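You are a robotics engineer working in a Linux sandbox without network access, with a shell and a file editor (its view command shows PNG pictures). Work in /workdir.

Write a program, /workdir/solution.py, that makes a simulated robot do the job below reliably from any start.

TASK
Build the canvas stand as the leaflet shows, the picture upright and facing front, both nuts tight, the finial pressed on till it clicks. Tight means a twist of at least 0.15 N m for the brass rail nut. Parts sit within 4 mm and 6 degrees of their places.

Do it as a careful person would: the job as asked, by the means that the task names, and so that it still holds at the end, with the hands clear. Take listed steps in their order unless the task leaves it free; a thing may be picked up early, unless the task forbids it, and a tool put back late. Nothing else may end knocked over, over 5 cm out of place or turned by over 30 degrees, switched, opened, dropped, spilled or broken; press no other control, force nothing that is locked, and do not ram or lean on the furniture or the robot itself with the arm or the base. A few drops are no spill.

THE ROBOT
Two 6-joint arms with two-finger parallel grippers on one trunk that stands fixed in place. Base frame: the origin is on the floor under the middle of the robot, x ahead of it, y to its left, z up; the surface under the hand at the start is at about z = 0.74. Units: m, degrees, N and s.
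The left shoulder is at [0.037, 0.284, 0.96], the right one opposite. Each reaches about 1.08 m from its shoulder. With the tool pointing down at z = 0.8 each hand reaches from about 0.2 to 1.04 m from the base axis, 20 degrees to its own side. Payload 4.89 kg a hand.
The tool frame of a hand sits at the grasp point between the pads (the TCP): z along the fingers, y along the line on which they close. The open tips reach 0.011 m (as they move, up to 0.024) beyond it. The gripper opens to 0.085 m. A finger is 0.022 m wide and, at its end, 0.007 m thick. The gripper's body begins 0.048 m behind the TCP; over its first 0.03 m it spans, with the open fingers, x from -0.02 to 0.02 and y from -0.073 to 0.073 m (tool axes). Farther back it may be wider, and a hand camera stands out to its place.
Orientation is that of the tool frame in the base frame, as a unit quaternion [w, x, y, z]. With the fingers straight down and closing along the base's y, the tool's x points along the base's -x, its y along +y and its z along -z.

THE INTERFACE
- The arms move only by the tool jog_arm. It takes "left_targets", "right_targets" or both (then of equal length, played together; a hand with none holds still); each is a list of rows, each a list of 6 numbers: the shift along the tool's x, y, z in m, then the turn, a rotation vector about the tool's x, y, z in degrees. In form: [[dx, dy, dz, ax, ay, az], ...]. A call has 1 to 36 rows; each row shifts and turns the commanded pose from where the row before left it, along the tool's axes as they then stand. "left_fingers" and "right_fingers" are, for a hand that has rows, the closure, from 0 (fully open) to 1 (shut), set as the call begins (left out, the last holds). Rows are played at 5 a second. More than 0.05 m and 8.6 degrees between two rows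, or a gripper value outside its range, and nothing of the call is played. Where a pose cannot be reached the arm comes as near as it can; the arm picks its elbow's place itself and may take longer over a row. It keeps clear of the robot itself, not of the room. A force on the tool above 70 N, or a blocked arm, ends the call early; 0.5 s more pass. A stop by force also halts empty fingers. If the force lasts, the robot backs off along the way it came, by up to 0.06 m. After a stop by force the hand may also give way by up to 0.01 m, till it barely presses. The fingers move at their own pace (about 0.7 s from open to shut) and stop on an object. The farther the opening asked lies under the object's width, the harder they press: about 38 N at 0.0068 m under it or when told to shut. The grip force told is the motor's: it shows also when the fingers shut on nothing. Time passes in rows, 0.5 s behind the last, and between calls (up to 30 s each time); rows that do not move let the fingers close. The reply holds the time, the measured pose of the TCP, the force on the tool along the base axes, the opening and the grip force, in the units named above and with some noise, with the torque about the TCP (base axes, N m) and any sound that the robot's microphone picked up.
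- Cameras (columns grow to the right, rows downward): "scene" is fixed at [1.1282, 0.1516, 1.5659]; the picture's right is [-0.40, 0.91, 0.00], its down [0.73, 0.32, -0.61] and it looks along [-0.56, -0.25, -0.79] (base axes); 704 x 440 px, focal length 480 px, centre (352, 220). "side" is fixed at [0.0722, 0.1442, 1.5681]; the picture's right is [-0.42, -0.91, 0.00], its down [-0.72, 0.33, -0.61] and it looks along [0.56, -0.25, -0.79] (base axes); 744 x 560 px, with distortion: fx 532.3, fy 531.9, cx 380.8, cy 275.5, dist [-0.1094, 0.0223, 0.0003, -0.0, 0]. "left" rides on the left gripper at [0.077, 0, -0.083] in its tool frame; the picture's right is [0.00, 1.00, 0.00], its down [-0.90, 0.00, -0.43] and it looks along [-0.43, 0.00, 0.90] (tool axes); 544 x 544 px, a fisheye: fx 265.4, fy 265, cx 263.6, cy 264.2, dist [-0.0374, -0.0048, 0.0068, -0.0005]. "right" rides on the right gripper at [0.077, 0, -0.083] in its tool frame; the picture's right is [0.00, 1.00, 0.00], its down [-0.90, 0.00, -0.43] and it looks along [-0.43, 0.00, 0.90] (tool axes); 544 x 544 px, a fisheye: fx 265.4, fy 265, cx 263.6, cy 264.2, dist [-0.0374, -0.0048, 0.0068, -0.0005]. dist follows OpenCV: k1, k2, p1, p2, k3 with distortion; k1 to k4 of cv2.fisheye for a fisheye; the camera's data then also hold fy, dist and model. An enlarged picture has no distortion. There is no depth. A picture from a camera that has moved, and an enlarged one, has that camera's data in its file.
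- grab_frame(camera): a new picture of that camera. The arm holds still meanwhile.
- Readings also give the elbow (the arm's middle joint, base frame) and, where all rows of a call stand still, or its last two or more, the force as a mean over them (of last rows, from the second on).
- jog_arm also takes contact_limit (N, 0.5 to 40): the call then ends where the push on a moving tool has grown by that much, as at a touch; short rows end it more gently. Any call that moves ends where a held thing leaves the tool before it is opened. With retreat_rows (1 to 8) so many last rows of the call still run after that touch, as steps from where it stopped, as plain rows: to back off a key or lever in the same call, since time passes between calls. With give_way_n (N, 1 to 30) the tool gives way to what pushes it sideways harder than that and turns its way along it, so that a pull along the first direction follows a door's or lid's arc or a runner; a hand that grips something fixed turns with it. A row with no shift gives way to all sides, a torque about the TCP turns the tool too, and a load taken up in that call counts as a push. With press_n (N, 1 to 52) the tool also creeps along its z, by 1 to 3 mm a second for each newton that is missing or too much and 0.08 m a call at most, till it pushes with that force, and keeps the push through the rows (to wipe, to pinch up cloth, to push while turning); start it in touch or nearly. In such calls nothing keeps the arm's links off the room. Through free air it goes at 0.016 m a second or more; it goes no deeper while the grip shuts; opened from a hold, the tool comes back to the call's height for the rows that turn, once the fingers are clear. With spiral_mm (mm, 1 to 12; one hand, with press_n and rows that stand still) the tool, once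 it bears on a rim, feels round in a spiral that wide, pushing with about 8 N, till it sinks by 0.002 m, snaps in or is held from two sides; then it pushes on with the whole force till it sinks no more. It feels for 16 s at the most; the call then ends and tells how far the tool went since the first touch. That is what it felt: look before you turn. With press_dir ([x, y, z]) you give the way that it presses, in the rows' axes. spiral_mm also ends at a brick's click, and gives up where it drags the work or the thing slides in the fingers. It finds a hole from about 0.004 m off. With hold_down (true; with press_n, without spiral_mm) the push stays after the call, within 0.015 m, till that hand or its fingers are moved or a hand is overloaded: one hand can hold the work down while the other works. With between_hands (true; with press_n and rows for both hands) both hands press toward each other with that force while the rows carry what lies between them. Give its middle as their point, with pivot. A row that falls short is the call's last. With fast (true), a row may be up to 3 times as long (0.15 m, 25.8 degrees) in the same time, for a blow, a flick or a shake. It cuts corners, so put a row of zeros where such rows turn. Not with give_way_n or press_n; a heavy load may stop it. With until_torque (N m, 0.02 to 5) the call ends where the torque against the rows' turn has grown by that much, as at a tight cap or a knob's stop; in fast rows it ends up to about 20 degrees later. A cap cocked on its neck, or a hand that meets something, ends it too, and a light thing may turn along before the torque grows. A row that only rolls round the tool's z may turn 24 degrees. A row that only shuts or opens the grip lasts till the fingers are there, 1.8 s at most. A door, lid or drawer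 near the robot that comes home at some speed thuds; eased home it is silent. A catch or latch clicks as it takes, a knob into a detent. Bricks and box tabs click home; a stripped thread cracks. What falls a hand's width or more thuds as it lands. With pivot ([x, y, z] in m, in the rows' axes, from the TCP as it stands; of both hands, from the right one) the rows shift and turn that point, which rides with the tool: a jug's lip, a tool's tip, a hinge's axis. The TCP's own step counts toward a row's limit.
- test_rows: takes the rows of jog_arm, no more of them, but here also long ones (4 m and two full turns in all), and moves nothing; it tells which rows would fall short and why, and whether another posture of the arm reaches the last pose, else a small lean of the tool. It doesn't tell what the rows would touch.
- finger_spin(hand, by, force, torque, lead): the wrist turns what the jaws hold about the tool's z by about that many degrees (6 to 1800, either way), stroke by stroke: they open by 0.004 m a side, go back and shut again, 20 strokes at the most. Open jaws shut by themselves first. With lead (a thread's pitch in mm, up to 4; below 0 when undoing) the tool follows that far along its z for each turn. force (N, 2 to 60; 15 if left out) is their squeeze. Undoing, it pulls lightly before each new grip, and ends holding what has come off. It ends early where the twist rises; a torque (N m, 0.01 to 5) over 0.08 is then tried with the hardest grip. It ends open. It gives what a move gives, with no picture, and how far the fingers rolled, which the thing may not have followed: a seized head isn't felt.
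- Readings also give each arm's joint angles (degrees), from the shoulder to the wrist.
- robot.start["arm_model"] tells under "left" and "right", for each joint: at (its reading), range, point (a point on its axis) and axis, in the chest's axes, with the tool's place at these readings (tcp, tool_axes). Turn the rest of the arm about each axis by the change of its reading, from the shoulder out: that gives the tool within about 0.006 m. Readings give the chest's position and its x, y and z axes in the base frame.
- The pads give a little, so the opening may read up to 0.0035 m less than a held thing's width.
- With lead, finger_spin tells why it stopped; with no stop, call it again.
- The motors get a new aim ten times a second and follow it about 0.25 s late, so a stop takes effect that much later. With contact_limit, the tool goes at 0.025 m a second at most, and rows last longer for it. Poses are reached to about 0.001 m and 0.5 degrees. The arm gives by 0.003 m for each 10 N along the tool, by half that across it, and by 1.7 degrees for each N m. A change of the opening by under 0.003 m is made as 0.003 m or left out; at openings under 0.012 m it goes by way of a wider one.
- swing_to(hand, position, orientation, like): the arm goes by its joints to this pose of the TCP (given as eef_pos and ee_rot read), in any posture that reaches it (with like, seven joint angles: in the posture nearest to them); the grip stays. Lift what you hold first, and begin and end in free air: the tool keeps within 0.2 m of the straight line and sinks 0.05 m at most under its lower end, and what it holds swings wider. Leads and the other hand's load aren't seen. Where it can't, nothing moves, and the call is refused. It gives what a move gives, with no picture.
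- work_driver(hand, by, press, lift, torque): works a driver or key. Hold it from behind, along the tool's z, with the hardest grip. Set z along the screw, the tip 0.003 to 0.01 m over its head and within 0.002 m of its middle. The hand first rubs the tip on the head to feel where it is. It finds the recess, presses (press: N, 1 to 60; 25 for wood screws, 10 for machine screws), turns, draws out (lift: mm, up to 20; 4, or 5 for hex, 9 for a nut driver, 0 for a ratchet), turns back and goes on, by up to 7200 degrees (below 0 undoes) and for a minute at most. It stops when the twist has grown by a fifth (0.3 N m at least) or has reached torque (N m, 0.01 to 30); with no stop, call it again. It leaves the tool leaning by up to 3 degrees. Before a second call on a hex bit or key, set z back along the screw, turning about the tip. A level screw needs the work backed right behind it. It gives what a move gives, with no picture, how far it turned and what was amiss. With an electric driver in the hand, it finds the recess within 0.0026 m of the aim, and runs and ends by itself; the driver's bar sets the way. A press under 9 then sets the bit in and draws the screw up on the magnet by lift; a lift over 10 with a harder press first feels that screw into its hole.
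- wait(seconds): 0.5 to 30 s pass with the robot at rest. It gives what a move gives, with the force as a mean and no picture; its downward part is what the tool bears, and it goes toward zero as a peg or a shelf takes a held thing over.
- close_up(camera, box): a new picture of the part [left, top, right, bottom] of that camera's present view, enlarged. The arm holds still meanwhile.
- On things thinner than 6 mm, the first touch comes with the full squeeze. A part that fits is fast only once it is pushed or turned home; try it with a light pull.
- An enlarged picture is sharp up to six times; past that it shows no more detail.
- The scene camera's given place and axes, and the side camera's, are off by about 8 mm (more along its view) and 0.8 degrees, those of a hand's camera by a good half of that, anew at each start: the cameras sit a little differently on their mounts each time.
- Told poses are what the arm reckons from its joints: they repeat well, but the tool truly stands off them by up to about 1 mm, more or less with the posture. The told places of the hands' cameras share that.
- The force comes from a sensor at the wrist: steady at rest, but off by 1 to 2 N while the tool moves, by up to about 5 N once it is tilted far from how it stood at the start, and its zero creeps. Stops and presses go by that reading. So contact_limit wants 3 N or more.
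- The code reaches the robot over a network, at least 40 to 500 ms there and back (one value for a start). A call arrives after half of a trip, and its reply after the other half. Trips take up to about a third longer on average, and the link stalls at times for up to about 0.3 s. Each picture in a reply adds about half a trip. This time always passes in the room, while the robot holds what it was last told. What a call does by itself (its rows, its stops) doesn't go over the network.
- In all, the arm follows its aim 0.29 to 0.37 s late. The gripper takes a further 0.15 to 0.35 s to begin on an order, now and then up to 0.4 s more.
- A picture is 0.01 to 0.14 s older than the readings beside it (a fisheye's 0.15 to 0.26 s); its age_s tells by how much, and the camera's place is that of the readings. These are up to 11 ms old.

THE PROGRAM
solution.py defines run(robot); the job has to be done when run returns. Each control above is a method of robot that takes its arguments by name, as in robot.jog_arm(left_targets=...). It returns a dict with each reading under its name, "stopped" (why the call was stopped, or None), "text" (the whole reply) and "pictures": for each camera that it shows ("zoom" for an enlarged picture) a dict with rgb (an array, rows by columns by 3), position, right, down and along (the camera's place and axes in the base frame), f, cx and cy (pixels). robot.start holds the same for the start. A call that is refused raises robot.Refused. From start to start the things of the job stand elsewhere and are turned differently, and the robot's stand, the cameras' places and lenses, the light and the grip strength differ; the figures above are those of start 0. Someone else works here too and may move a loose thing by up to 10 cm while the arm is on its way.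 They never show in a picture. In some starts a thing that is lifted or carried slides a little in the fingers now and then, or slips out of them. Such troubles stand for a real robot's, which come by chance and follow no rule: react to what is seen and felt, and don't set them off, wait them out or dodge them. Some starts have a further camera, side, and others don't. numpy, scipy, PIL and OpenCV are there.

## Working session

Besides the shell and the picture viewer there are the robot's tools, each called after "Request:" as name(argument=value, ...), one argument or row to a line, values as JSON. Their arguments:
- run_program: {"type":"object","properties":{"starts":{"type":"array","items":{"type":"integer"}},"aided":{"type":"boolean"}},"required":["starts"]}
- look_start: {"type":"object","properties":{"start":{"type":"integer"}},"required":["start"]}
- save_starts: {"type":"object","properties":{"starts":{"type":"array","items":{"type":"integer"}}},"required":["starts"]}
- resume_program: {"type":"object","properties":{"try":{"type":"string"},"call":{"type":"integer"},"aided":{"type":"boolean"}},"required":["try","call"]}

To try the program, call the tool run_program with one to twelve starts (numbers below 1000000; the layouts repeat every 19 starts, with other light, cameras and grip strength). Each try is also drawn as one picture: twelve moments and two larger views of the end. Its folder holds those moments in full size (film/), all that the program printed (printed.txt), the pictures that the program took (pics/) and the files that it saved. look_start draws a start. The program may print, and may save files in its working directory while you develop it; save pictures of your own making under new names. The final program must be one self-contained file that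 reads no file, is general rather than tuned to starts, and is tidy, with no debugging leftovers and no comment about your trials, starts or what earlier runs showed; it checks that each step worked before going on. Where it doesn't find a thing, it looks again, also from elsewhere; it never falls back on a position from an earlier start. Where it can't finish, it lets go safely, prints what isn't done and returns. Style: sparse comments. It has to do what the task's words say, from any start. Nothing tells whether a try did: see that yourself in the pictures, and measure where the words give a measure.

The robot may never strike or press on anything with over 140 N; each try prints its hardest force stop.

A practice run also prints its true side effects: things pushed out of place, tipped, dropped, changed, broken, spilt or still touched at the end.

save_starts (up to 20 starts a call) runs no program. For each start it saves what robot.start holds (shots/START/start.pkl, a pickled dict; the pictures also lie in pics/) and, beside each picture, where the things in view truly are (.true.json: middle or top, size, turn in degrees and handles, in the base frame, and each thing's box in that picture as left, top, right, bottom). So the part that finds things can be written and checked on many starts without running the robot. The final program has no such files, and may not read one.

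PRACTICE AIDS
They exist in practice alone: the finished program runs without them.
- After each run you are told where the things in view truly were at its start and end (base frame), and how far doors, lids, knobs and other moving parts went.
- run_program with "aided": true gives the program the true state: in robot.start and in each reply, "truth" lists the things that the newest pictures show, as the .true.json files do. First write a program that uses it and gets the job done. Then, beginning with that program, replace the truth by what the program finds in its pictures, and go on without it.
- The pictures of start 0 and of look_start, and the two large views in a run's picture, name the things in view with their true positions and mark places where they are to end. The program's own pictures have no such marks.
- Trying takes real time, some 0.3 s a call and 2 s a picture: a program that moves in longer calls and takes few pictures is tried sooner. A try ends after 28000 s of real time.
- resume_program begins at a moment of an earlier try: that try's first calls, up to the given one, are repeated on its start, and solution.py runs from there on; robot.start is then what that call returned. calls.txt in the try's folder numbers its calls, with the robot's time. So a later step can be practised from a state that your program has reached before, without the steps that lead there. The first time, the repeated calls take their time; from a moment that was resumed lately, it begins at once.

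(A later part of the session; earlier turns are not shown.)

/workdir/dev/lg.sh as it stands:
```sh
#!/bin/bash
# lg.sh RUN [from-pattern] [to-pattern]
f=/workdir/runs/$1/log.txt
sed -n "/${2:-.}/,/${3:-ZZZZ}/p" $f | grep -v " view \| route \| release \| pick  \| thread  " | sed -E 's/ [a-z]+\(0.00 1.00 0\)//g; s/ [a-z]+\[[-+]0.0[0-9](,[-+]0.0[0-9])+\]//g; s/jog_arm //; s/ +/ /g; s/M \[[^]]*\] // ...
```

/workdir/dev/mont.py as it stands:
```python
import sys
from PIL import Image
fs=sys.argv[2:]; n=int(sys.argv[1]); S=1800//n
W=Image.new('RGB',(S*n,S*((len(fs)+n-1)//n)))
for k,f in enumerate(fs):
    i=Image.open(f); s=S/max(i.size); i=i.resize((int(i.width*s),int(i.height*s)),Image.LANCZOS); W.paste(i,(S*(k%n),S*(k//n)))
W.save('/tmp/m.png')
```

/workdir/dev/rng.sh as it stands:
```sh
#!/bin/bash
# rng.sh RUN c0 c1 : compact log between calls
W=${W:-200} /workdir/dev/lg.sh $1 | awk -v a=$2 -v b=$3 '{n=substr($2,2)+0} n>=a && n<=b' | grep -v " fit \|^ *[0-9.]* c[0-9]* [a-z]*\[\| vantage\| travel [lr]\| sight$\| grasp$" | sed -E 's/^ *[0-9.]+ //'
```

```bash
cd /workdir/runs/027_start1013; ls | grep -v "^f[0-9]\|^v[0-9]\|^state_"; ls film | head -30; cat printed.txt | tail; ls ../027_start1008 | grep -v "^f[0-9]\|^v[0-9]\|^state_"; cd /workdir; W=260 dev/rng.sh 027_start1008 600 680
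```

```text
calls.txt
film
film.png
log.txt
pics
printed.txt
solution.py
00_0s.png
01_49s.png
02_75s.png
03_154s.png
04_219s.png
05_274s.png
06_389s.png
07_488s.png
08_725s.png
09_1077s.png
10_1200s.png
11_1397s.png
[464 c223] Setback: the rail is not where it was
[1387 c538] The canvas stand is built.
1396.8 calls 540 cpu 197 wall 2557
calls.txt
film
film.png
log.txt
pics
printed.txt
solution.py
c600 r 1 d [-0. -0. -7.] -> [ 650.8 -245.5 1077.7] F [-0.1 -0.2 1.6] w 23.8/18 
c601 r 3 d [-2.7 -0.2 4. ] {'lim': 9} -> [ 653.7 -244.7 1074.1] F [ 0. -0.1 1.6] w 23.8/18 
c603 refit 269 views [212, 213] finial(0.62 0.13 36) by [ 2.1 -0. -2.6 -0. 0.1 0. ]
c603 measure True seat->part [ 1.6 0.17 17.27 0.07 0.35 0.05] slid [-12.8 0.4 15.6 0.1 0.2 -0. ] foot [ 651.4 -159.6 0.6]
c604 r 3 d [-2.7 0.2 5.3] -> [ 655.9 -244.9 1071. ] F [ 0. -0.8 5.2] w 23.8/18 
c605 r 11 d [-0. -0.1 10. ] {'lim': 6} -> [ 657.8 -244.7 1066.4] F [ 3. -0.5 2. ] w 23.8/18 row 8 TOUCH
c606 r 1 d [ 0. 0. -7.] -> [ 656. -245.3 1073.1] F [0.6 0.1 1.1] w 23.8/18 
c607 r 2 d [ 0.8 -1. 2.2] {'lim': 9} -> [ 655.2 -245.7 1071.3] F [ 0.7 -0.3 1.5] w 23.8/18 
c609 refit 272 views [214, 215] finial(0.63 0.15 39) by [ 1.8 -0. -2.4 0. -0.5 -0. ]
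c609 measure True seat->part [ 0.09 1.14 15.16 0.42 -0.06 0.11] slid [-12.9 0.4 16.3 0.1 0.2 -0. ] foot [ 651.7 -159.5 0.3]
c610 r 2 d [-0.1 -0.3 3.1] -> [ 655.6 -245.8 1070. ] F [ 0.5 -0.8 5.8] w 23.8/18 
c611 r 11 d [-0. -0. 10.2] {'lim': 6} -> [ 656. -245.1 1067.9] F [ 1.7 -0.5 1.3] w 23.8/18 row 7 TOUCH
c612 r 1 d [ 0. 0. -7.] -> [ 655.9 -247.2 1075.7] F [ 0.5 -0.3 1.4] w 23.8/18 
c613 r 4 d [0.6 3.3 6.1] {'lim': 9} -> [ 655.4 -242.6 1070.8] F [ 2.3 -1.1 3.2] w 23.8/18 
c615 refit 275 views [216, 217] finial(0.63 0.13 34) by [ 0.4 -0. -0.8 -0. -0.7 0. ]
c615 measure True seat->part [ 0.17 -0.78 16.51 -0.41 -0.27 0.16] slid [-13. 0.4 17.9 0.1 -0.1 -0. ] foot [ 651.6 -159.5 0.2]
c616 r 3 d [-0.1 0.6 4.4] -> [ 656. -242.1 1068.4] F [ 2.7 -1.4 7. ] w 23.8/19 
c617 r 10 d [-0. 0.1 9.8] {'lim': 6} -> [ 656.7 -240.8 1061.9] F [ 1.5 -0.2 1.2] w 23.8/18 row 10 TOUCH
c618 r 1 d [-0. -0. -7.] -> [ 655.6 -242.1 1069. ] F [ 1.7 -0.3 1.3] w 23.8/18 
c619 r 2 d [-0. -1.2 0.3] {'lim': 9} -> [ 655.9 -243.1 1069.1] F [ 1.9 -0.6 1.6] w 23.8/18 
c621 refit 278 views [218, 219] finial(0.66 0.13 38) by [ 0.9 -0. -1.7 0. -1.3 0. ]
c621 measure True seat->part [-1.51 -1.9 17.86 0.52 0.36 -0.31] slid [-13.4 0.4 21.6 0. 0.9 -0. ] foot [ 651.7 -159.5 0.4]
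c622 r 4 d [ 1.4 -1.8 6. ] -> [ 655.1 -243.6 1063. ] F [ 4.5 -0.9 3.8] w 23.8/18 
c623 r 9 d [-0.1 0. 8.4] {'lim': 6} -> [ 655. -243.6 1061.4] F [2.1 0. 1.9] w 23.8/18 row 7 TOUCH
c624 r 1 d [ 0.1 -0. -7. ] -> [ 653.3 -244.9 1067.2] F [ 3.9 -0.2 0. ] w 23.8/18 
c624 !! thread Trouble the finial does not go in
c624 PRINT Setback: the finial does not go in
c625 r 4 d [ 0.2 -0.1 -15.3] {'lim': 15} -> [ 652.9 -247.9 1083. ] F [ 0.6 -0.5 1.8] w 23.8/18 
c626 r 21 d [310.9 96.8 312.2] -> [368.1 -42. 802.1] F [ 0.2 -0.2 2. ] w 23.8/18 
c627 
c627 refit 281 views [220] finial(0.63 0.01 17) by [ 0. 0. -0. 0. -0. -0.]
c628 r 10 d [-2.6 -0.6 47.2] {'lim': 5} -> [367.8 -43.4 763.7] F [0.8 0.4 2.6] w 23.8/18 row 10 TOUCH
c629 r 1 d [0 0 0] {'right_fingers': 0.62} -> [367.7 -43.3 763.7] F [0.8 0.2 1.9] w 32.4/0 
c630 r 7 d [ 0. 0. -70.] -> [367.5 -44.8 834.2] F [ 0.4 -0.1 1.6] w 32.4/0 
c630 set_down
c630 unload
c631 r 19 d [-174.5 166.3 -272.7] -> [ 561.8 -197. 1116.1] F [ 0.7 -0.2 1.7] w 32.4/0 
c632 locate stand [221] (0.71 0.63 632) [ 650.4 -160.9 896.6] [-1.0, 0.09, -0.0] [ 0. -0. 1.]
c632 refit 282 views [221] stand(0.71 0.68 625) by [-0.6 -0.2 -1.6 0.2 -0.3 0.2]
c632 find_stand
c632 recover
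c632 plan finial right cost 0.6 w 24 at [ 0. 0. 27.1] z [ 0. -0. -1.] cam [-0.7 0.7 -0. ] skew 0 stop False
c633 r 1 d [0 0 0] {'right_fingers': 0.62} -> [ 561.1 -197.8 1116. ] F [ 0.6 -0.1 1.6] w 32.4/0 
c634 r 18 d [ 169.3 -190.8 263.4] -> [360.9 -33.2 836.9] F [-0.2 0.1 2.6] w 32.4/0 
c635 refit 283 views [222] finial(0.44 0.42 20) by [0. 0. 0. 0. 0. 0.]
c635 refit 284 views [222] finial(0.51 0.54 23) by [ 7.2 -12.8 0.1 0. -0. -0. ]
c635 !! sight Missing the finial is not where it was
c635 !! grasp Missing the finial is not where it was
c635 PRINT Setback: the finial is not where it was
c635 unload
c636 l 21 d [-102. 569.9 -441.8] -> [ 529.1 585.1 1243.7] F [ 0.3 -1.1 -0.3] w 32.8/0 
c637 r 8 d [ 24.2 -7.7 -193.8] -> [ 321.9 -4.2 1026.8] F [ 0.7 -0.3 2. ] w 32.4/0 
c639 r 7 d [-119.6 -0.9 18.8] -> [ 416.4 -83.3 1027.9] F [0. 0.2 1.9] w 32.4/0 
c640 refit 285 views [223, 224] finial(0.59 0.61 41) by [-0. 0. -0. 0. -0. 0.]
c640 refit 286 views [223, 224] finial(0.61 0.41 49) by [ 0.9 0.1 -0.2 -0. 0. -17.9]
c640 refit 287 views [223, 224] finial(0.39 0.38 31) by [ 0. 0. 0. 0. 0. -0.]
c640 refit 288 views [223, 224] finial(0.41 0.26 33) by [ 0. 0. 0. -0. 0. -0.]
c640 refit 289 views [223, 224] finial(0.45 0.43 30) by [0. 0. 0. 0. 0. 0.]
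c640 locate finial [223, 224] (0.79 0.70 73) [367.4 -43.1 751. ] [-0.0, 0.0, 1.0] [ 1. -0. -0.]
c641 r 11 d [ 20.5 119.6 182.6] -> [431.9 -38. 812.4] F [-0.3 0.2 3.7] w 32.4/0 
c642 refit 290 views [223, 224, 225] finial(0.60 0.60 65) by [-0. -0. -0. -0. -0. 0.]
c642 refit 291 views [223, 224, 225] finial(0.44 0.43 58) by [ 0. 0. 0. 0. -0. 0.]
c642 refit 292 views [223, 224, 225] finial(0.54 0.42 65) by [ 0.2 -0.5 0.1 -0. -0. 0.1]
c642 refit 293 views [223, 224, 225] finial(0.41 0.29 49) by [ 0. 0. 0. 0. 0. -0.]
c642 refit 294 views [223, 224, 225] finial(0.55 0.38 64) by [ 0.7 0.6 0.2 -0. 0. -0.4]
c642 locate finial [223, 224, 225] (0.80 0.74 115) [367.4 -43.2 751.4] [-0.0, 0.0, 1.0] [ 1. -0. -0.]
c642 refind
c642 recover
c642 plan finial left cost 3.9 w 24 at [14.9 0. 26.3] z [-0.3 0.6 -0.7] cam [-0.3 0.6 0.7] skew 0 stop (array([361.7, -33.8, 750.8]), array([0., 0., 1.]), None)
c643 l 1 d [0 0 0] {'left_fingers': 0.62} -> [ 529.4 584.8 1243.7] F [-0.2 -0.4 -0.3] w 32.8/0 
c644 r 23 d [-482.5 -472.3 -339.7] -> [ 528.5 -584.1 1244.8] F [ 0.3 -0.1 1.6] w 32.4/0 
c645 l 25 d [-212.6 -783.9 326.4] -> [395.6 -99.2 816.9] F [ 2.3 -1.1 0. ] w 32.8/0 
c646 refit 295 views [226] finial(0.83 0.83 40) by [ 0.5 -0.7 -0.3 0. 0. 0.2]
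c647 l 10 d [-2.8 2.3 42.2] {'lim': 8} -> [384.8 -74.2 786. ] F [ 2.5 -1.4 -0.2] w 32.8/0 
c648 refit 296 views [227] finial(0.81 0.83 39) by [ 0.5 -0.2 0. -0. -0. 0.1]
c649 l 7 d [-0.4 0.1 27.8] {'lim': 5} -> [375.5 -57.2 765.6] F [ 1.9 -1.5 -0.3] w 32.8/0 
c650 l 1 d [0 0 0] {'left_fingers': 0.79} -> [375.4 -57.3 765.6] F [ 1.9 -1.5 0.1] w 23.8/19 
c651 l 5 d [ 39. 0.5 -38.8] -> [375.7 -56.6 820.3] F [ 1.6 -1.4 -0.5] w 23.8/19 
c652 l 18 d [ -1.4 -13. -11.8] -> [366. -19.3 821.2] F [-1.1 -0.9 -1. ] w 23.8/19 
c653 refit 298 views [228] finial(0.72 0.05 23) by [ 1. -0. -1. -0. -2.6 0. ]
c654 l 9 d [31.7 0.4 31.3] {'lim': 5} -> [366.6 -19.7 776.7] F [-1. -0.8 -0.5] w 23.8/19 
c655 l 17 d [11.4 -0.1 12.1] {'lim': 3.5} -> [366.5 -19.8 766.9] F [-0.9 -0.3 0.1] w 23.8/19 row 12 TOUCH
c656 l 1 d [0 0 0] {'left_fingers': 0.62} -> [366.5 -19.8 766.9] F [-0.8 -0.7 -0.3] w 32.8/0 
c657 l 7 d [ 0. -0. -70.] -> [381.9 26.7 817.2] F [-1.3 -0.5 -1.1] w 32.8/0 
c657 set_down
c657 plan finial right cost 0.6 w 24 at [ 0. 0. 27.1] z [ 0. 0. -1.] cam [-0.4 0.9 -0. ] skew 0 stop False
c658 r 1 d [0 0 0] {'right_fingers': 0.62} -> [ 528.8 -583.8 1244.9] F [ 0.6 -0.1 2.2] w 32.4/0 
c659 l 22 d [ 181.5 489.5 -631. ] -> [ 528.4 585.2 1244.6] F [ 0.1 -1. -0.5] w 32.8/0 
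c660 r 23 d [482.6 219.7 407.7] -> [361.6 -33.1 837.4] F [0.7 0.1 1.6] w 32.4/0 
c661 refit 299 views [229] finial(0.73 0.75 33) by [ 0.3 1.4 0. 0. -0. 0. ]
c662 r 10 d [ 0.4 1.1 43. ] {'lim': 8} -> [362.5 -32.8 793.9] F [0.1 0.4 2.1] w 32.4/0 
c663 refit 300 views [230] finial(0.70 0.61 32) by [ 0. 0.1 0. -0. -0. 0. ]
c664 r 7 d [ 1.1 -0.1 26.9] {'lim': 5} -> [362.2 -31.8 767. ] F [ 0.7 -0.2 2.1] w 32.4/0 
c665 r 1 d [0 0 0] {'right_fingers': 0.79} -> [362.1 -31.9 766.9] F [ 0.8 -0.3 2.1] w 23.8/19 
c666 r 5 d [ 0.2 -0.1 -55. ] -> [362.3 -32. 822.1] F [0.9 0.4 1.6] w 23.8/19 
c667 r 18 d [-303. 31.4 -307.5] -> [ 637.4 -252.5 1102.2] F [-0.1 -0.6 1.5] w 23.8/19 
c668 l 21 d [ 130.4 -590. 405.1] -> [ 670.4 -105.8 1147.4] F [-1. -0.5 -1.4] w 32.8/0 
c669 r 1 d [-0.7 1.6 1.3] -> [ 638.3 -250.8 1100.9] F [ 0.6 -0.3 1.7] w 23.8/19 
c671 refit 302 views [231, 232] finial(0.74 0.21 31) by [ 0.6 -0. -0.5 0. -1.5 0. ]
c671 measure True seat->part [ 3.51 1.16 30.37 -0.31 1.17 0.07] slid [-0.8 0.3 1.3 -0. 0.5 0. ] foot [ 651.3 -158.8 0.6]
c672 r 3 d [-3.5 2.2 8.4] {'lim': 9} -> [ 642.3 -247.3 1093.4] F [ 0.7 -0.2 1.9] w 23.8/19 
c674 refit 305 views [233, 234] finial(0.77 0.19 33) by [-0.1 0. 0.2 0. -0.5 0. ]
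c674 measure True seat->part [ 0.11 -0.47 22.19 0.15 0.13 -0.01] slid [-1.1 0.3 1.5 -0. 0.8 0. ] foot [ 651.1 -159.8 0.9]
c674 approach
c675 r 4 d [-0.4 -0.5 8.2] {'lim': 9} -> [ 642.8 -247.4 1085.6] F [-0.2 -0.2 1.7] w 23.8/19 
c677 refit 308 views [235, 236] finial(0.74 0.19 32) by [-0.1 0. 0.2 0. -0.4 0. ]
c677 measure True seat->part [-0.14 1.08 14.57 0.21 0.43 0.04] slid [-1.2 0.3 1.5 -0. 1.1 0. ] foot [ 651.3 -159.7 0.9]
c678 r 2 d [0.2 1. 2.6] -> [ 643.1 -245.5 1082.3] F [0.5 0. 2.1] w 23.8/19 
c679 r 8 d [-0.1 -0. 7.1] {'lim': 6} -> [ 643.5 -244.2 1075.4] F [0.2 0. 2. ] w 23.8/19 
c680 r 11 d [-0.4 -0.1 21.3] {'lim': 22} -> [ 643.6 -240.9 1061.7] F [ 0.5 -2.5 14.2] w 23.8/18 
```

```bash
cd /workdir; W=240 dev/rng.sh 027_start1008 558 600; ls runs/027_start1008 | grep "^f2[45]"
```

```text
c558 r 23 d [481.7 232.7 408.7] -> [363.1 -33.6 836. ] F [0.3 0.1 2.1] w 32.0/0 
c559 refit 245 views [196] finial(0.74 0.75 34) by [-1. 1.3 0. 0. -0. -0. ]
c560 r 10 d [ 2.3 -0.4 40.4] {'lim': 8} -> [361.9 -32.4 794.7] F [ 0.1 -0.1 1.5] w 32.0/0 
c561 refit 246 views [197] finial(0.72 0.64 33) by [-0. 0. 0. -0. -0. 0.]
c562 r 7 d [ 0. -1. 27.9] {'lim': 5} -> [360.8 -32.6 766.6] F [0.3 0.4 1.6] w 32.0/0 
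c563 r 1 d [0 0 0] {'right_fingers': 0.79} -> [360.7 -32.6 766.5] F [0.1 0.4 1.6] w 23.8/19 
c564 r 5 d [ 0. 0. -55.] -> [360.4 -32.9 821.2] F [0.3 0.2 1.5] w 23.8/19 
c565 r 19 d [-334.4 -13.9 -254.3] -> [ 645.2 -250.7 1104.9] F [0.4 0. 1.6] w 23.8/19 
c566 l 21 d [ 124.9 -590.3 404.5] -> [ 678.3 -103.8 1149.7] F [-1.7 -0.7 -1.5] w 32.8/0 
c567 r 1 d [0.7 0.6 1.3] -> [ 644. -249.1 1102.8] F [ 0.1 -0.4 1.6] w 23.8/19 
c569 refit 248 views [198, 199] finial(0.74 0.22 29) by [ 0.7 -0. -0.8 -0. -0.8 -0. ]
c569 measure True seat->part [-0.24 -0.89 32.37 0.14 0.04 0.63] slid [-0.8 0.3 1.6 -0. 0.1 -0. ] foot [ 651.3 -158.9 0.3]
c570 r 4 d [ 0.2 -0.9 10.4] {'lim': 9} -> [ 643.3 -247.4 1093. ] F [0.5 0. 1.8] w 23.8/18 
c572 refit 251 views [200, 201] finial(0.80 0.24 32) by [ 0.1 -0. -0.1 -0. -0.7 0. ]
c572 measure True seat->part [ 1. -0.13 22.46 -0.31 0.41 0.04] slid [-1.2 0.3 2. -0. 0.6 -0. ] foot [ 651.2 -159.7 0.7]
c572 approach
c573 r 4 d [-1.2 -0. 8.5] {'lim': 9} -> [ 645.6 -246.3 1084.5] F [-0.2 -0.2 1.4] w 23.8/19 
c575 refit 254 views [202, 203] finial(0.72 0.22 28) by [ 0.2 0. -0.1 -0. -0.7 -0. ]
c575 measure True seat->part [ 1.56 0.35 16.58 0.01 0.99 -0.05] slid [-3.1 0.4 3.7 -0. 1.4 -0. ] foot [ 651.4 -159.6 -0.1]
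c576 r 3 d [-2. 0.4 4.6] -> [ 646.9 -245.3 1080.8] F [-0.6 -0.6 3.1] w 23.8/18 
c577 r 9 d [-0.3 0. 8.8] {'lim': 6} -> [ 647. -244.8 1080.7] F [ 0.1 -1. 2.1] w 23.8/19 row 4 TOUCH
c578 r 1 d [ 0.2 -0. -7. ] -> [ 647.4 -246.6 1087.5] F [ 0. -0.4 1.2] w 23.8/18 
c579 r 3 d [-0.1 -0.1 5.6] {'lim': 9} -> [ 646.9 -245.6 1082.4] F [ 0.3 -0.4 1.9] w 23.8/18 
c581 refit 257 views [204, 205] finial(0.62 0.18 26) by [ 1.4 -0. -1.6 -0. -3.8 0. ]
c581 measure True seat->part [ 2.14 -0.13 16.17 -0.15 0.44 -0.24] slid [-4.3 0.4 5.6 -0. 1.7 -0. ] foot [ 651.5 -159.5 -0. ]
c582 r 3 d [-2.4 -0.1 4.1] -> [ 649.4 -244.6 1080.2] F [-2.1 -1.4 8. ] w 23.8/18 
c583 r 10 d [-0.2 -0. 10. ] {'lim': 6} -> [ 650.4 -244.3 1076.1] F [ 0.3 -0.5 1.4] w 23.8/18 row 8 TOUCH
c584 r 1 d [ 0.2 0. -7. ] -> [ 649.2 -245.4 1082.9] F [ 0.3 -0.3 1.8] w 23.8/18 
c585 r 2 d [ 0. -0.8 2.8] {'lim': 9} -> [ 649.5 -245.4 1079.7] F [0. 0. 1.6] w 23.8/18 
c587 refit 260 views [206, 207] finial(0.52 0.12 22) by [ 3.3 -0. -4.1 -0. -0.7 -0. ]
c587 measure True seat->part [ 1.43 0.72 19.16 -0.11 0.38 0.2 ] slid [-8.6 0.5 11.4 -0. 2.4 -0. ] foot [ 651.5 -159.6 0.6]
c588 r 1 d [ 0.2 0. -7. ] -> [ 649.2 -247.6 1087.8] F [ 0.3 -0.1 1.3] w 23.8/18 
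c589 r 6 d [-2.4 1.6 12.9] {'lim': 9} -> [ 651.5 -243.9 1075. ] F [ 0.2 -0.5 1.7] w 23.8/18 
c591 refit 263 views [208, 209] finial(0.59 0.13 35) by [ 2.7 0.1 -2. -0. 1.7 0. ]
c591 measure True seat->part [ 1.57 -0.77 14.65 0.16 -1.46 0.07] slid [-10.2 0.4 12.6 -0. 1. -0. ] foot [ 651.4 -159.6 0.7]
c592 r 2 d [-1.3 -0.1 2.3] -> [ 653. -243.4 1073.4] F [ 0.1 -0.8 5.6] w 23.8/18 
c593 r 10 d [-0.2 -0. 9. ] {'lim': 6} -> [ 653.6 -243.6 1071.8] F [ 0.2 -0.7 3. ] w 23.8/18 row 7 TOUCH
c594 r 1 d [ 0.2 0. -7. ] -> [ 653.1 -244.2 1078.7] F [ 0.3 -0.4 1.4] w 23.8/18 
c595 r 3 d [ 1.5 -1.2 4.4] {'lim': 9} -> [ 651.6 -245.4 1075.1] F [ 2.2 -0.4 3.4] w 23.8/18 
c597 refit 266 views [210, 211] finial(0.54 0.10 32) by [ 1.6 -0. -1.5 0. 1.2 -0. ]
c597 measure True seat->part [ 0.88 0. 15.56 0. -1.14 -0.17] slid [-10.5 0.3 13.1 0. 0.1 -0. ] foot [ 651.3 -159.7 0.8]
c598 r 2 d [0.3 0. 3.3] -> [ 651.5 -244.2 1071.6] F [ 3.5 -1.1 3.3] w 23.8/18 
c599 r 8 d [0. 0. 7.8] {'lim': 6} -> [ 651.7 -244.5 1071.5] F [ 1.6 -0.8 2.1] w 23.8/17 row 4 TOUCH
c600 r 1 d [-0. -0. -7.] -> [ 650.8 -245.5 1077.7] F [-0.1 -0.2 1.6] w 23.8/18 
f240_191.jpg
f240_192.jpg
f241_193.jpg
f242_194.jpg
f243_195.jpg
f244_195.jpg
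f245_196.jpg
f246_197.jpg
f247_198.jpg
f247_199.jpg
f249_198.jpg
f249_199.jpg
f250_200.jpg
f250_201.jpg
f252_200.jpg
f252_201.jpg
f253_202.jpg
f253_203.jpg
f255_202.jpg
f255_203.jpg
f256_204.jpg
f256_205.jpg
f258_204.jpg
f258_205.jpg
f259_206.jpg
f259_207.jpg
```

```bash
cd /workdir/runs/027_start1008; python3 /workdir/dev/mont.py 4 f247_198.jpg f252_200.jpg f255_202.jpg f258_204.jpg f247_199.jpg f252_201.jpg f255_203.jpg f258_205.jpg f261_206.jpg f267_210.jpg f270_212.jpg f279_218.jpg f261_207.jpg f267_211.jpg f270_213.jpg f279_219.jpg | tail -3
```

```text
(no output)
```

View /tmp/m.png

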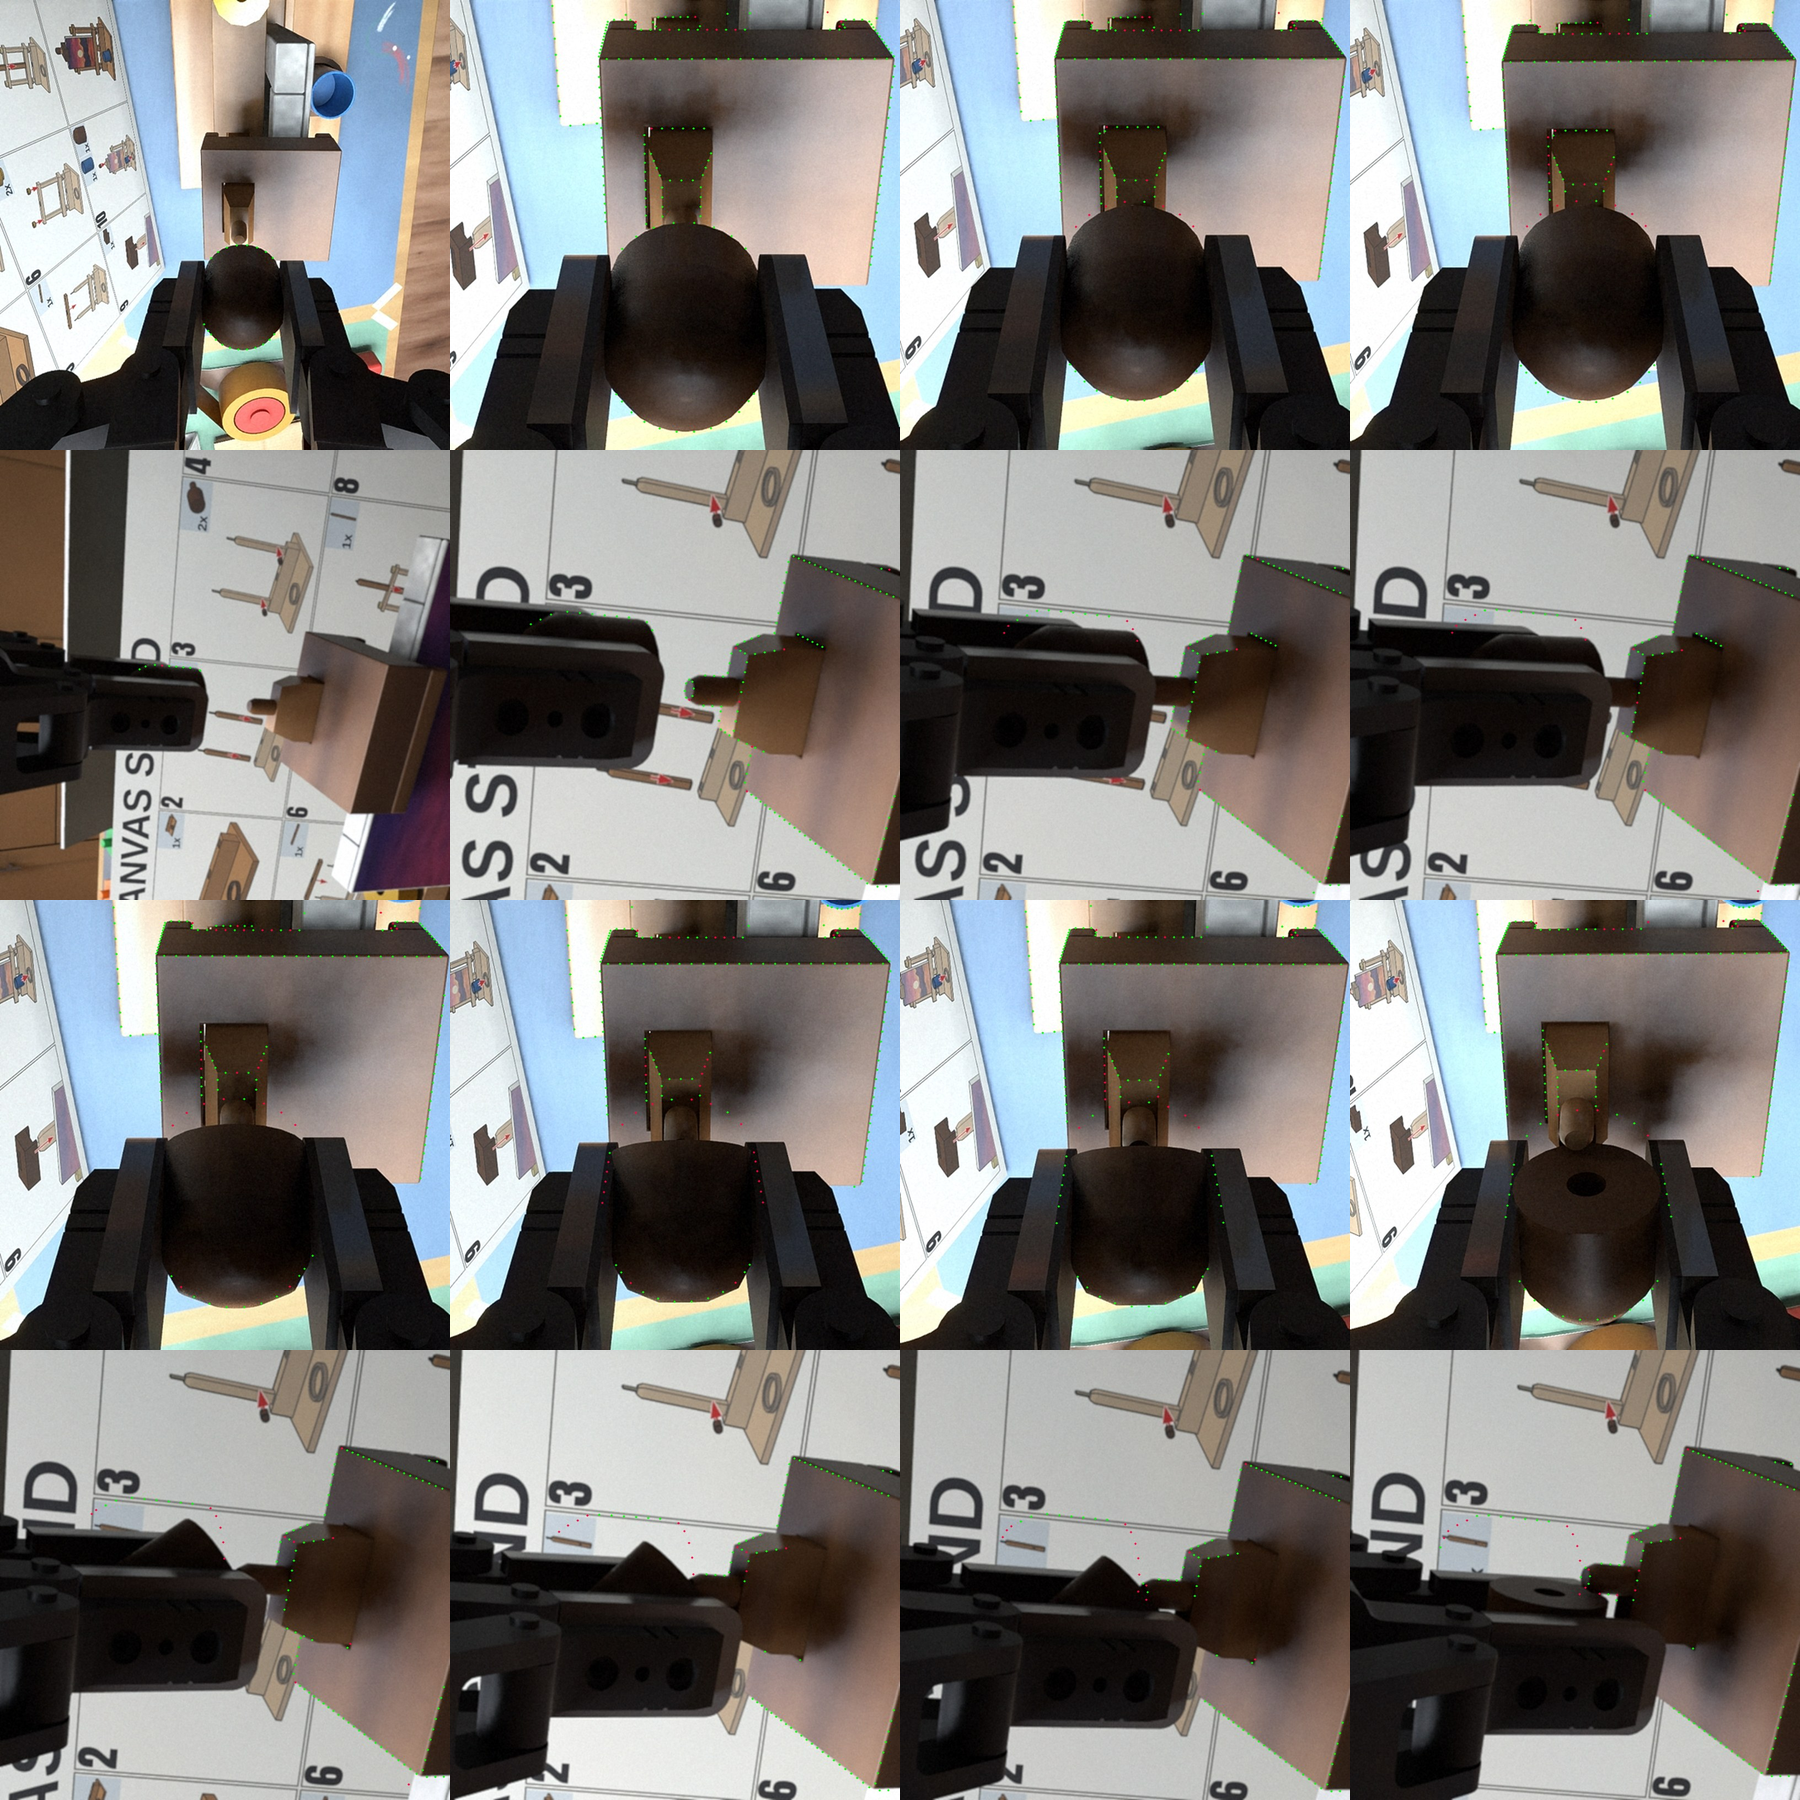

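```bash
cd /workdir; cat dev/sub.py; cat dev/regress.py | head -50; grep -n "patch(" src/*.py; grep -n "def patch" -A6 src/a_geometry.py; for r in runs/027* runs/025* runs/024*; do n=$(grep -n "plan canvas" $r/log.txt | tail -1 | cut -d: -f1); [ -n "$n" ] && echo $r $(sed -n "${n}p" $r/log.txt | cut -d' ' -f4-6) $(tail -n +$n $r/log.txt | grep " view " | sed -n 4p | cut -c1-90); done
```

```text
def sub(f,a,b):
    f='/workdir/'+f; s=open(f).read(); assert s.count(a)==1,(f,a,s.count(a)); open(f,'w').write(s.replace(a,b))
"""prints digests of shapes, plans, routes and fits, to compare before and after a tidy-up"""
import sys,hashlib; sys.path.insert(0,'/workdir/dev')
from plan_test import *
def dg(*a): return hashlib.md5(b''.join((np.round(np.array(x,float),3)+0.0).tobytes() for x in a)).hexdigest()[:8]
for n,s in m.SHAPES.items(): print(n,dg(s.edges,s.balls,s.rests,*[g.T for g in s.grips],[g.cost for g in s.grips]),end=' ')
print(dg(m.gripper_balls(30)))
c,seats=setup(3,13); print([dg(s.pose,s.hover,s.play,s.rims,s.touch,s.push,s.sag,s.way) for s in seats])
for k in (3,10): one(k)
c=cell(144%19); v=view(c,'024_start144',126); t=[t for t in c.things if t.shape.name=='mast'][0]
print(m.refit([v],[m.lying(t,4)],c.things),dg(t.T))
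r=c.locate(t.shape,[v],m.box((-40,40),(-40,40),(-1,1),m.shift(*t.middle[:2],0)),[x for x in c.things if x is not t],True); print(r[1],dg(r[0].T))
v=view(c,'024_start144',128); a=c.arms[0]; print([dg(l) for l in a.route(a.rest)])
src/a_geometry.py:152:def patch(centre, half):
src/e_cell.py:172:            view = self.inspect(patch(np.array([x, y, 740]), 400), (640, 580, 700), aim=18)
src/e_cell.py:176:            view = self.inspect(patch(foot.middle, 620), (640, 580, 700), aim=18)
src/e_cell.py:267:                views = [self.inspect(patch(c, half), (470, 420, 530), along(way), aim=18) for c in centres]
src/g_job.py:132:        points = patch(centre, 130 + part.shape.radius)
src/g_job.py:349:        view = self.inspect(patch(self.foot.middle, 260), (450, 400, 520), ignore=self.stand(), aim=18)
152:def patch(centre, half):
153-    return np.array([centre + half * heading(a) for a in range(0, 360, 45)])
154-
155-
156-def grid(area, pitch):
157-    xs, ys = (np.arange(-h, h + 0.1, pitch) for h in area.half[:2])
158-    return carry(area.T, np.stack(np.meshgrid(xs, ys, [0.0]), -1).reshape(-1, 3))
runs/027_start1007 canvas right cost 1226.5 c432 view 149 left f 622.7 eye [ 633. 5.8 1004.1] faint 3.7 cam-tcp [-0. -0.3
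runs/027_start1008 canvas right cost 1248.2 c464 view 158 left f 565.2 eye [757.7 6.6 999.8] faint 2.9 cam-tcp [ 1.2 -0.8 0.
runs/027_start1009 canvas right cost 1210.4 c425 view 148 left f 559.9 eye [649.3 39.8 999. ] faint 3.8 cam-tcp [ 0.3 -0.1 0.
runs/027_start1010 canvas left cost 1205.9 c425 view 149 right f 1055.9 eye [274.5 3.8 978.6] faint 2.4 cam-tcp [ 0.7 1.3 -
runs/027_start1011 canvas right cost 1203.8 c400 view 142 left f 545.8 eye [638.3 5. 999.6] faint 3.7 cam-tcp [0.3 0.1 0.3]
runs/027_start1013 canvas left cost 1210.8 c428 view 153 right f 904.4 eye [330.2 -40.4 977. ] faint 2.7 cam-tcp [ 1. 0.4 -0
runs/027_start1014 canvas right cost 1110.1 c399 view 143 left f 511.0 eye [ 683.5 174.7 1002.8] faint 3.6 cam-tcp [ 0.1 -0.
runs/027_start1020 canvas right cost 1127.9 c411 view 147 left f 505.7 eye [ 690.9 191.9 1003.4] faint 3.2 cam-tcp [ 1.1 -0.4
runs/027_start1021 canvas right cost 1345.1 c463 view 157 left f 574.4 eye [671.1 262.1 896.6] faint 2.9 cam-tcp [0.2 0.4 1.1]
runs/027_start1023 canvas right cost 1244.8 c440 view 150 left f 636.1 eye [ 665.9 67.9 1000.3] faint 3.4 cam-tcp [-0.1 -0.5
runs/027_start1024 canvas left cost 1286.3 c463 view 156 right f 540.2 eye [ 573.8 -274.5 1000.3] faint 3.9 cam-tcp [-0.4 -0.4
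runs/025_start154 canvas right cost 1214.3 c419 view 146 left f 560.1 eye [ 650.1 36.8 1002.3] faint 3.2 cam-tcp [-0.4 -1.
runs/025_start157 canvas right cost 1215.2 c411 view 149 left f 652.0 eye [ 664.1 -6.8 1000.8] faint 2.7 cam-tcp [ 0.2 0.
runs/025_start160 canvas left cost 1288.8 c433 view 153 right f 893.1 eye [266.5 -95.2 980.2] faint 2.7 cam-tcp [ 0. 0. -0
runs/025_start161 canvas right cost 1405.4 c459 view 159 left f 572.5 eye [ 718.4 39.5 1000.7] faint 2.1 cam-tcp [0.5 0.7 0.
runs/025_start162 canvas right cost 1300.9 c471 view 160 left f 622.0 eye [ 739.6 71.6 1002.3] faint 4.0 cam-tcp [-0.2 -0.7
runs/025_start163 canvas right cost 1253.0 c432 view 149 left f 627.1 eye [ 704.9 82.6 1000.6] faint 3.0 cam-tcp [-0.7 -0.6
runs/025_start164 plan canvas left 1041.3 c364 view 136 left f 442.1 eye [ 436.2 -161.4 1116.1] faint 2.4 cam-tcp [0.1 0.4 0.
runs/025_start166 canvas left cost 1258.8 c424 view 148 right f 613.4 eye [ 667.3 -204.2 1001.2] faint 3.6 cam-tcp [-0.5 -0.1
runs/025_start167 canvas left cost 1108.7 c365 view 135 left f 458.6 eye [ 444.1 -210.6 1121.4] faint 2.4 cam-tcp [-0.3 0.1
runs/025_start169 canvas right cost 1169.5 c429 view 147 left f 504.4 eye [656.3 191.4 897. ] faint 3.3 cam-tcp [-0.3 -1. 1.
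runs/025_start170 canvas right cost 1228.6 c456 view 160 left f 511.9 eye [ 696.8 174.9 1001. ] faint 4.3 cam-tcp [ 1. 0.3
runs/024_start133 canvas right cost 1336.6 c420 view 149 left f 627.1 eye [ 631.7 7.3 1000.8] faint 3.1 cam-tcp [-0.6 -0.2
runs/024_start134 canvas right cost 1404.0 c483 view 163 left f 566.4 eye [755.8 4.9 999.1] faint 2.0 cam-tcp [ 0.2 -0.5 0.
runs/024_start136 canvas right cost 1260.6 c404 view 145 left f 513.7 eye [ 627. 211.9 1001.9] faint 3.2 cam-tcp [ 0.3 -0.2
runs/024_start137 canvas right cost 1342.6 c440 view 154 left f 550.6 eye [640.3 5.6 999.9] faint 4.2 cam-tcp [-0.2 0. -0.
runs/024_start139 canvas right cost 1163.8 c404 view 143 left f 508.1 eye [ 688.2 170.7 1000.9] faint 3.3 cam-tcp [-0.3 0.
runs/024_start140 canvas left cost 1286.1 c440 view 154 right f 896.0 eye [330.4 -35.2 981. ] faint 2.3 cam-tcp [-0.5 -0.4 0
runs/024_start143 canvas right cost 1259.3 c437 view 149 left f 623.1 eye [ 738.5 74.5 1000.4] faint 3.6 cam-tcp [1. 0. 0.
runs/024_start144 canvas right cost 1287.6 c501 view 182 left f 589.3 eye [ 772.3 55.2 1006.3] faint 2.4 cam-tcp [ 0.6 -0.9
runs/024_start147 canvas left cost 1229.0 c402 view 139 right f 619.1 eye [ 664.4 -202.8 1001.4] faint 3.7 cam-tcp [ 0.2 -0.1
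runs/024_start149 canvas right cost 1150.2 c418 view 148 left f 636.5 eye [ 664.9 66.9 1000.8] faint 3.1 cam-tcp [-0.2 -0.4
runs/024_start150 canvas left cost 1260.8 c404 view 140 right f 578.1 eye [ 716.9 -249.7 1000.3] faint 3.9 cam-tcp [-0.5 -0.9
```

```bash
cd /workdir; python3 -c "
from PIL import Image
W=Image.new('RGB',(1920,1200))
for k,r in enumerate(['027_start1021','025_start167','027_start1020','025_start160']):
    i=Image.open('runs/%s/film.png'%r).crop((0,600,640,1000)).resize((960,600),Image.LANCZOS); W.paste(i,(960*(k%2),600*(k//2)))
W.save('/tmp/m.png')"; grep "measure\|find_on_seat\|plan canvas" runs/025_start167/log.txt | grep -A8 "plan canvas" | cut -c1-200;  grep "measure\|find_on_seat\|plan canvas" runs/027_start1021/log.txt | grep -A6 "plan canvas" | cut -c1-200
```

```text
1047.3 c351 plan canvas left cost 1.7 w 16 at [ 46.    0.  181.4] z [-0. -0. -1.] cam [-0.1  1.  -0. ] skew 0 stop False 0.1s
1106.1 c363 measure True seat->part [  3.09 -18.02  29.95   0.55  -0.88  -0.24] slid [-0.2  0.  -0.2 -0.1 -0.3 -0.2] foot [ 560.3 -132.7   -0.2] 0.3s
1108.7 c365 measure True seat->part [-0.54  0.31 19.97 -0.66  0.29 -0.54] slid [-0.3 -0.  -0.1 -0.1 -0.3 -0.2] foot [ 560.4 -132.6    0.2] 0.3s
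1110.9 c367 measure True seat->part [-0.6  -0.26 11.29  0.88  0.21  0.45] slid [-0.3 -0.  -0.1 -0.1 -0.3 -0.2] foot [ 559.9 -132.5    0. ] 0.2s
1116.9 c371 measure True seat->part [-0.09 -0.6  -2.86 -0.21  0.17 -0.23] slid [ 0.1 -0.   0.1 -0.1 -0.2 -0.3] foot [ 560.3 -133.     0.3] 0.2s
1121.7 c375 measure True seat->part [-1.17 -0.41 -2.76 -0.18  0.37 -0.28] slid [-0.  -0.  -0.1 -0.1 -0.1 -0.3] foot [ 560.3 -132.8    0.1] 0.3s
1126.4 c379 measure True seat->part [ 1.11  0.16 -2.55  0.22  0.04 -0.12] slid [-0.1 -0.  -0.3 -0.1 -0.1 -0.4] foot [ 560.3 -132.8    0.2] 0.3s
1130.7 c382 find_on_seat canvas True seat->part [ 0.42 -0.14 -2.25 -0.03  0.35 -0.08] holds True 0.4s
1195.4 c396 measure True seat->part [-0.46  1.43 63.63  0.34  0.43 -0.39] slid [-0.5  0.1 -0.6  0.  -0.4 -0.1] foot [ 559.3 -132.9   -0.5] 0.4s
1314.6 c449 plan canvas right cost 1.5 w 16 at [-46.    0.  181.4] z [-0. -0. -1.] cam [ 0. -1.  0.] skew 0 stop False 0.1s
1345.1 c463 measure True seat->part [ -1.6  -19.71  31.28   0.32   0.08  -0.58] slid [-0.3  0.   0.9  0.1 -0.1 -0.2] foot [628.1  -9.5  -0.2] 0.4s
1347.7 c466 measure True seat->part [-0.05  0.11 19.67 -0.1   0.46  0.29] slid [-0.  -0.1  1.3 -0.  -0.2 -0.2] foot [628.2  -9.6   0.1] 0.3s
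1350.0 c469 measure True seat->part [ 0.48 -0.22 12.25  0.12  0.09  0.16] slid [ 0.  -0.   1.3 -0.  -0.2 -0.3] foot [628.   -9.8   0.2] 0.3s
1355.8 c474 measure True seat->part [ 0.03 -0.14  0.19 -0.16  0.03 -0.46] slid [ 0.2 -0.   0.9 -0.1 -0.3 -0.4] foot [628.2  -9.9   0.1] 0.3s
1360.0 c478 find_on_seat canvas True seat->part [ 0.04  1.05 -0.02  0.11  0.68  0.1 ] holds True 0.3s
1401.8 c492 measure True seat->part [-0.01  0.81 64.43  0.12 -0.43  0.38] slid [-0.7 -0.1  1.1  0.2  0.4 -0. ] foot [629.5 -11.3   0.7] 0.3s
```

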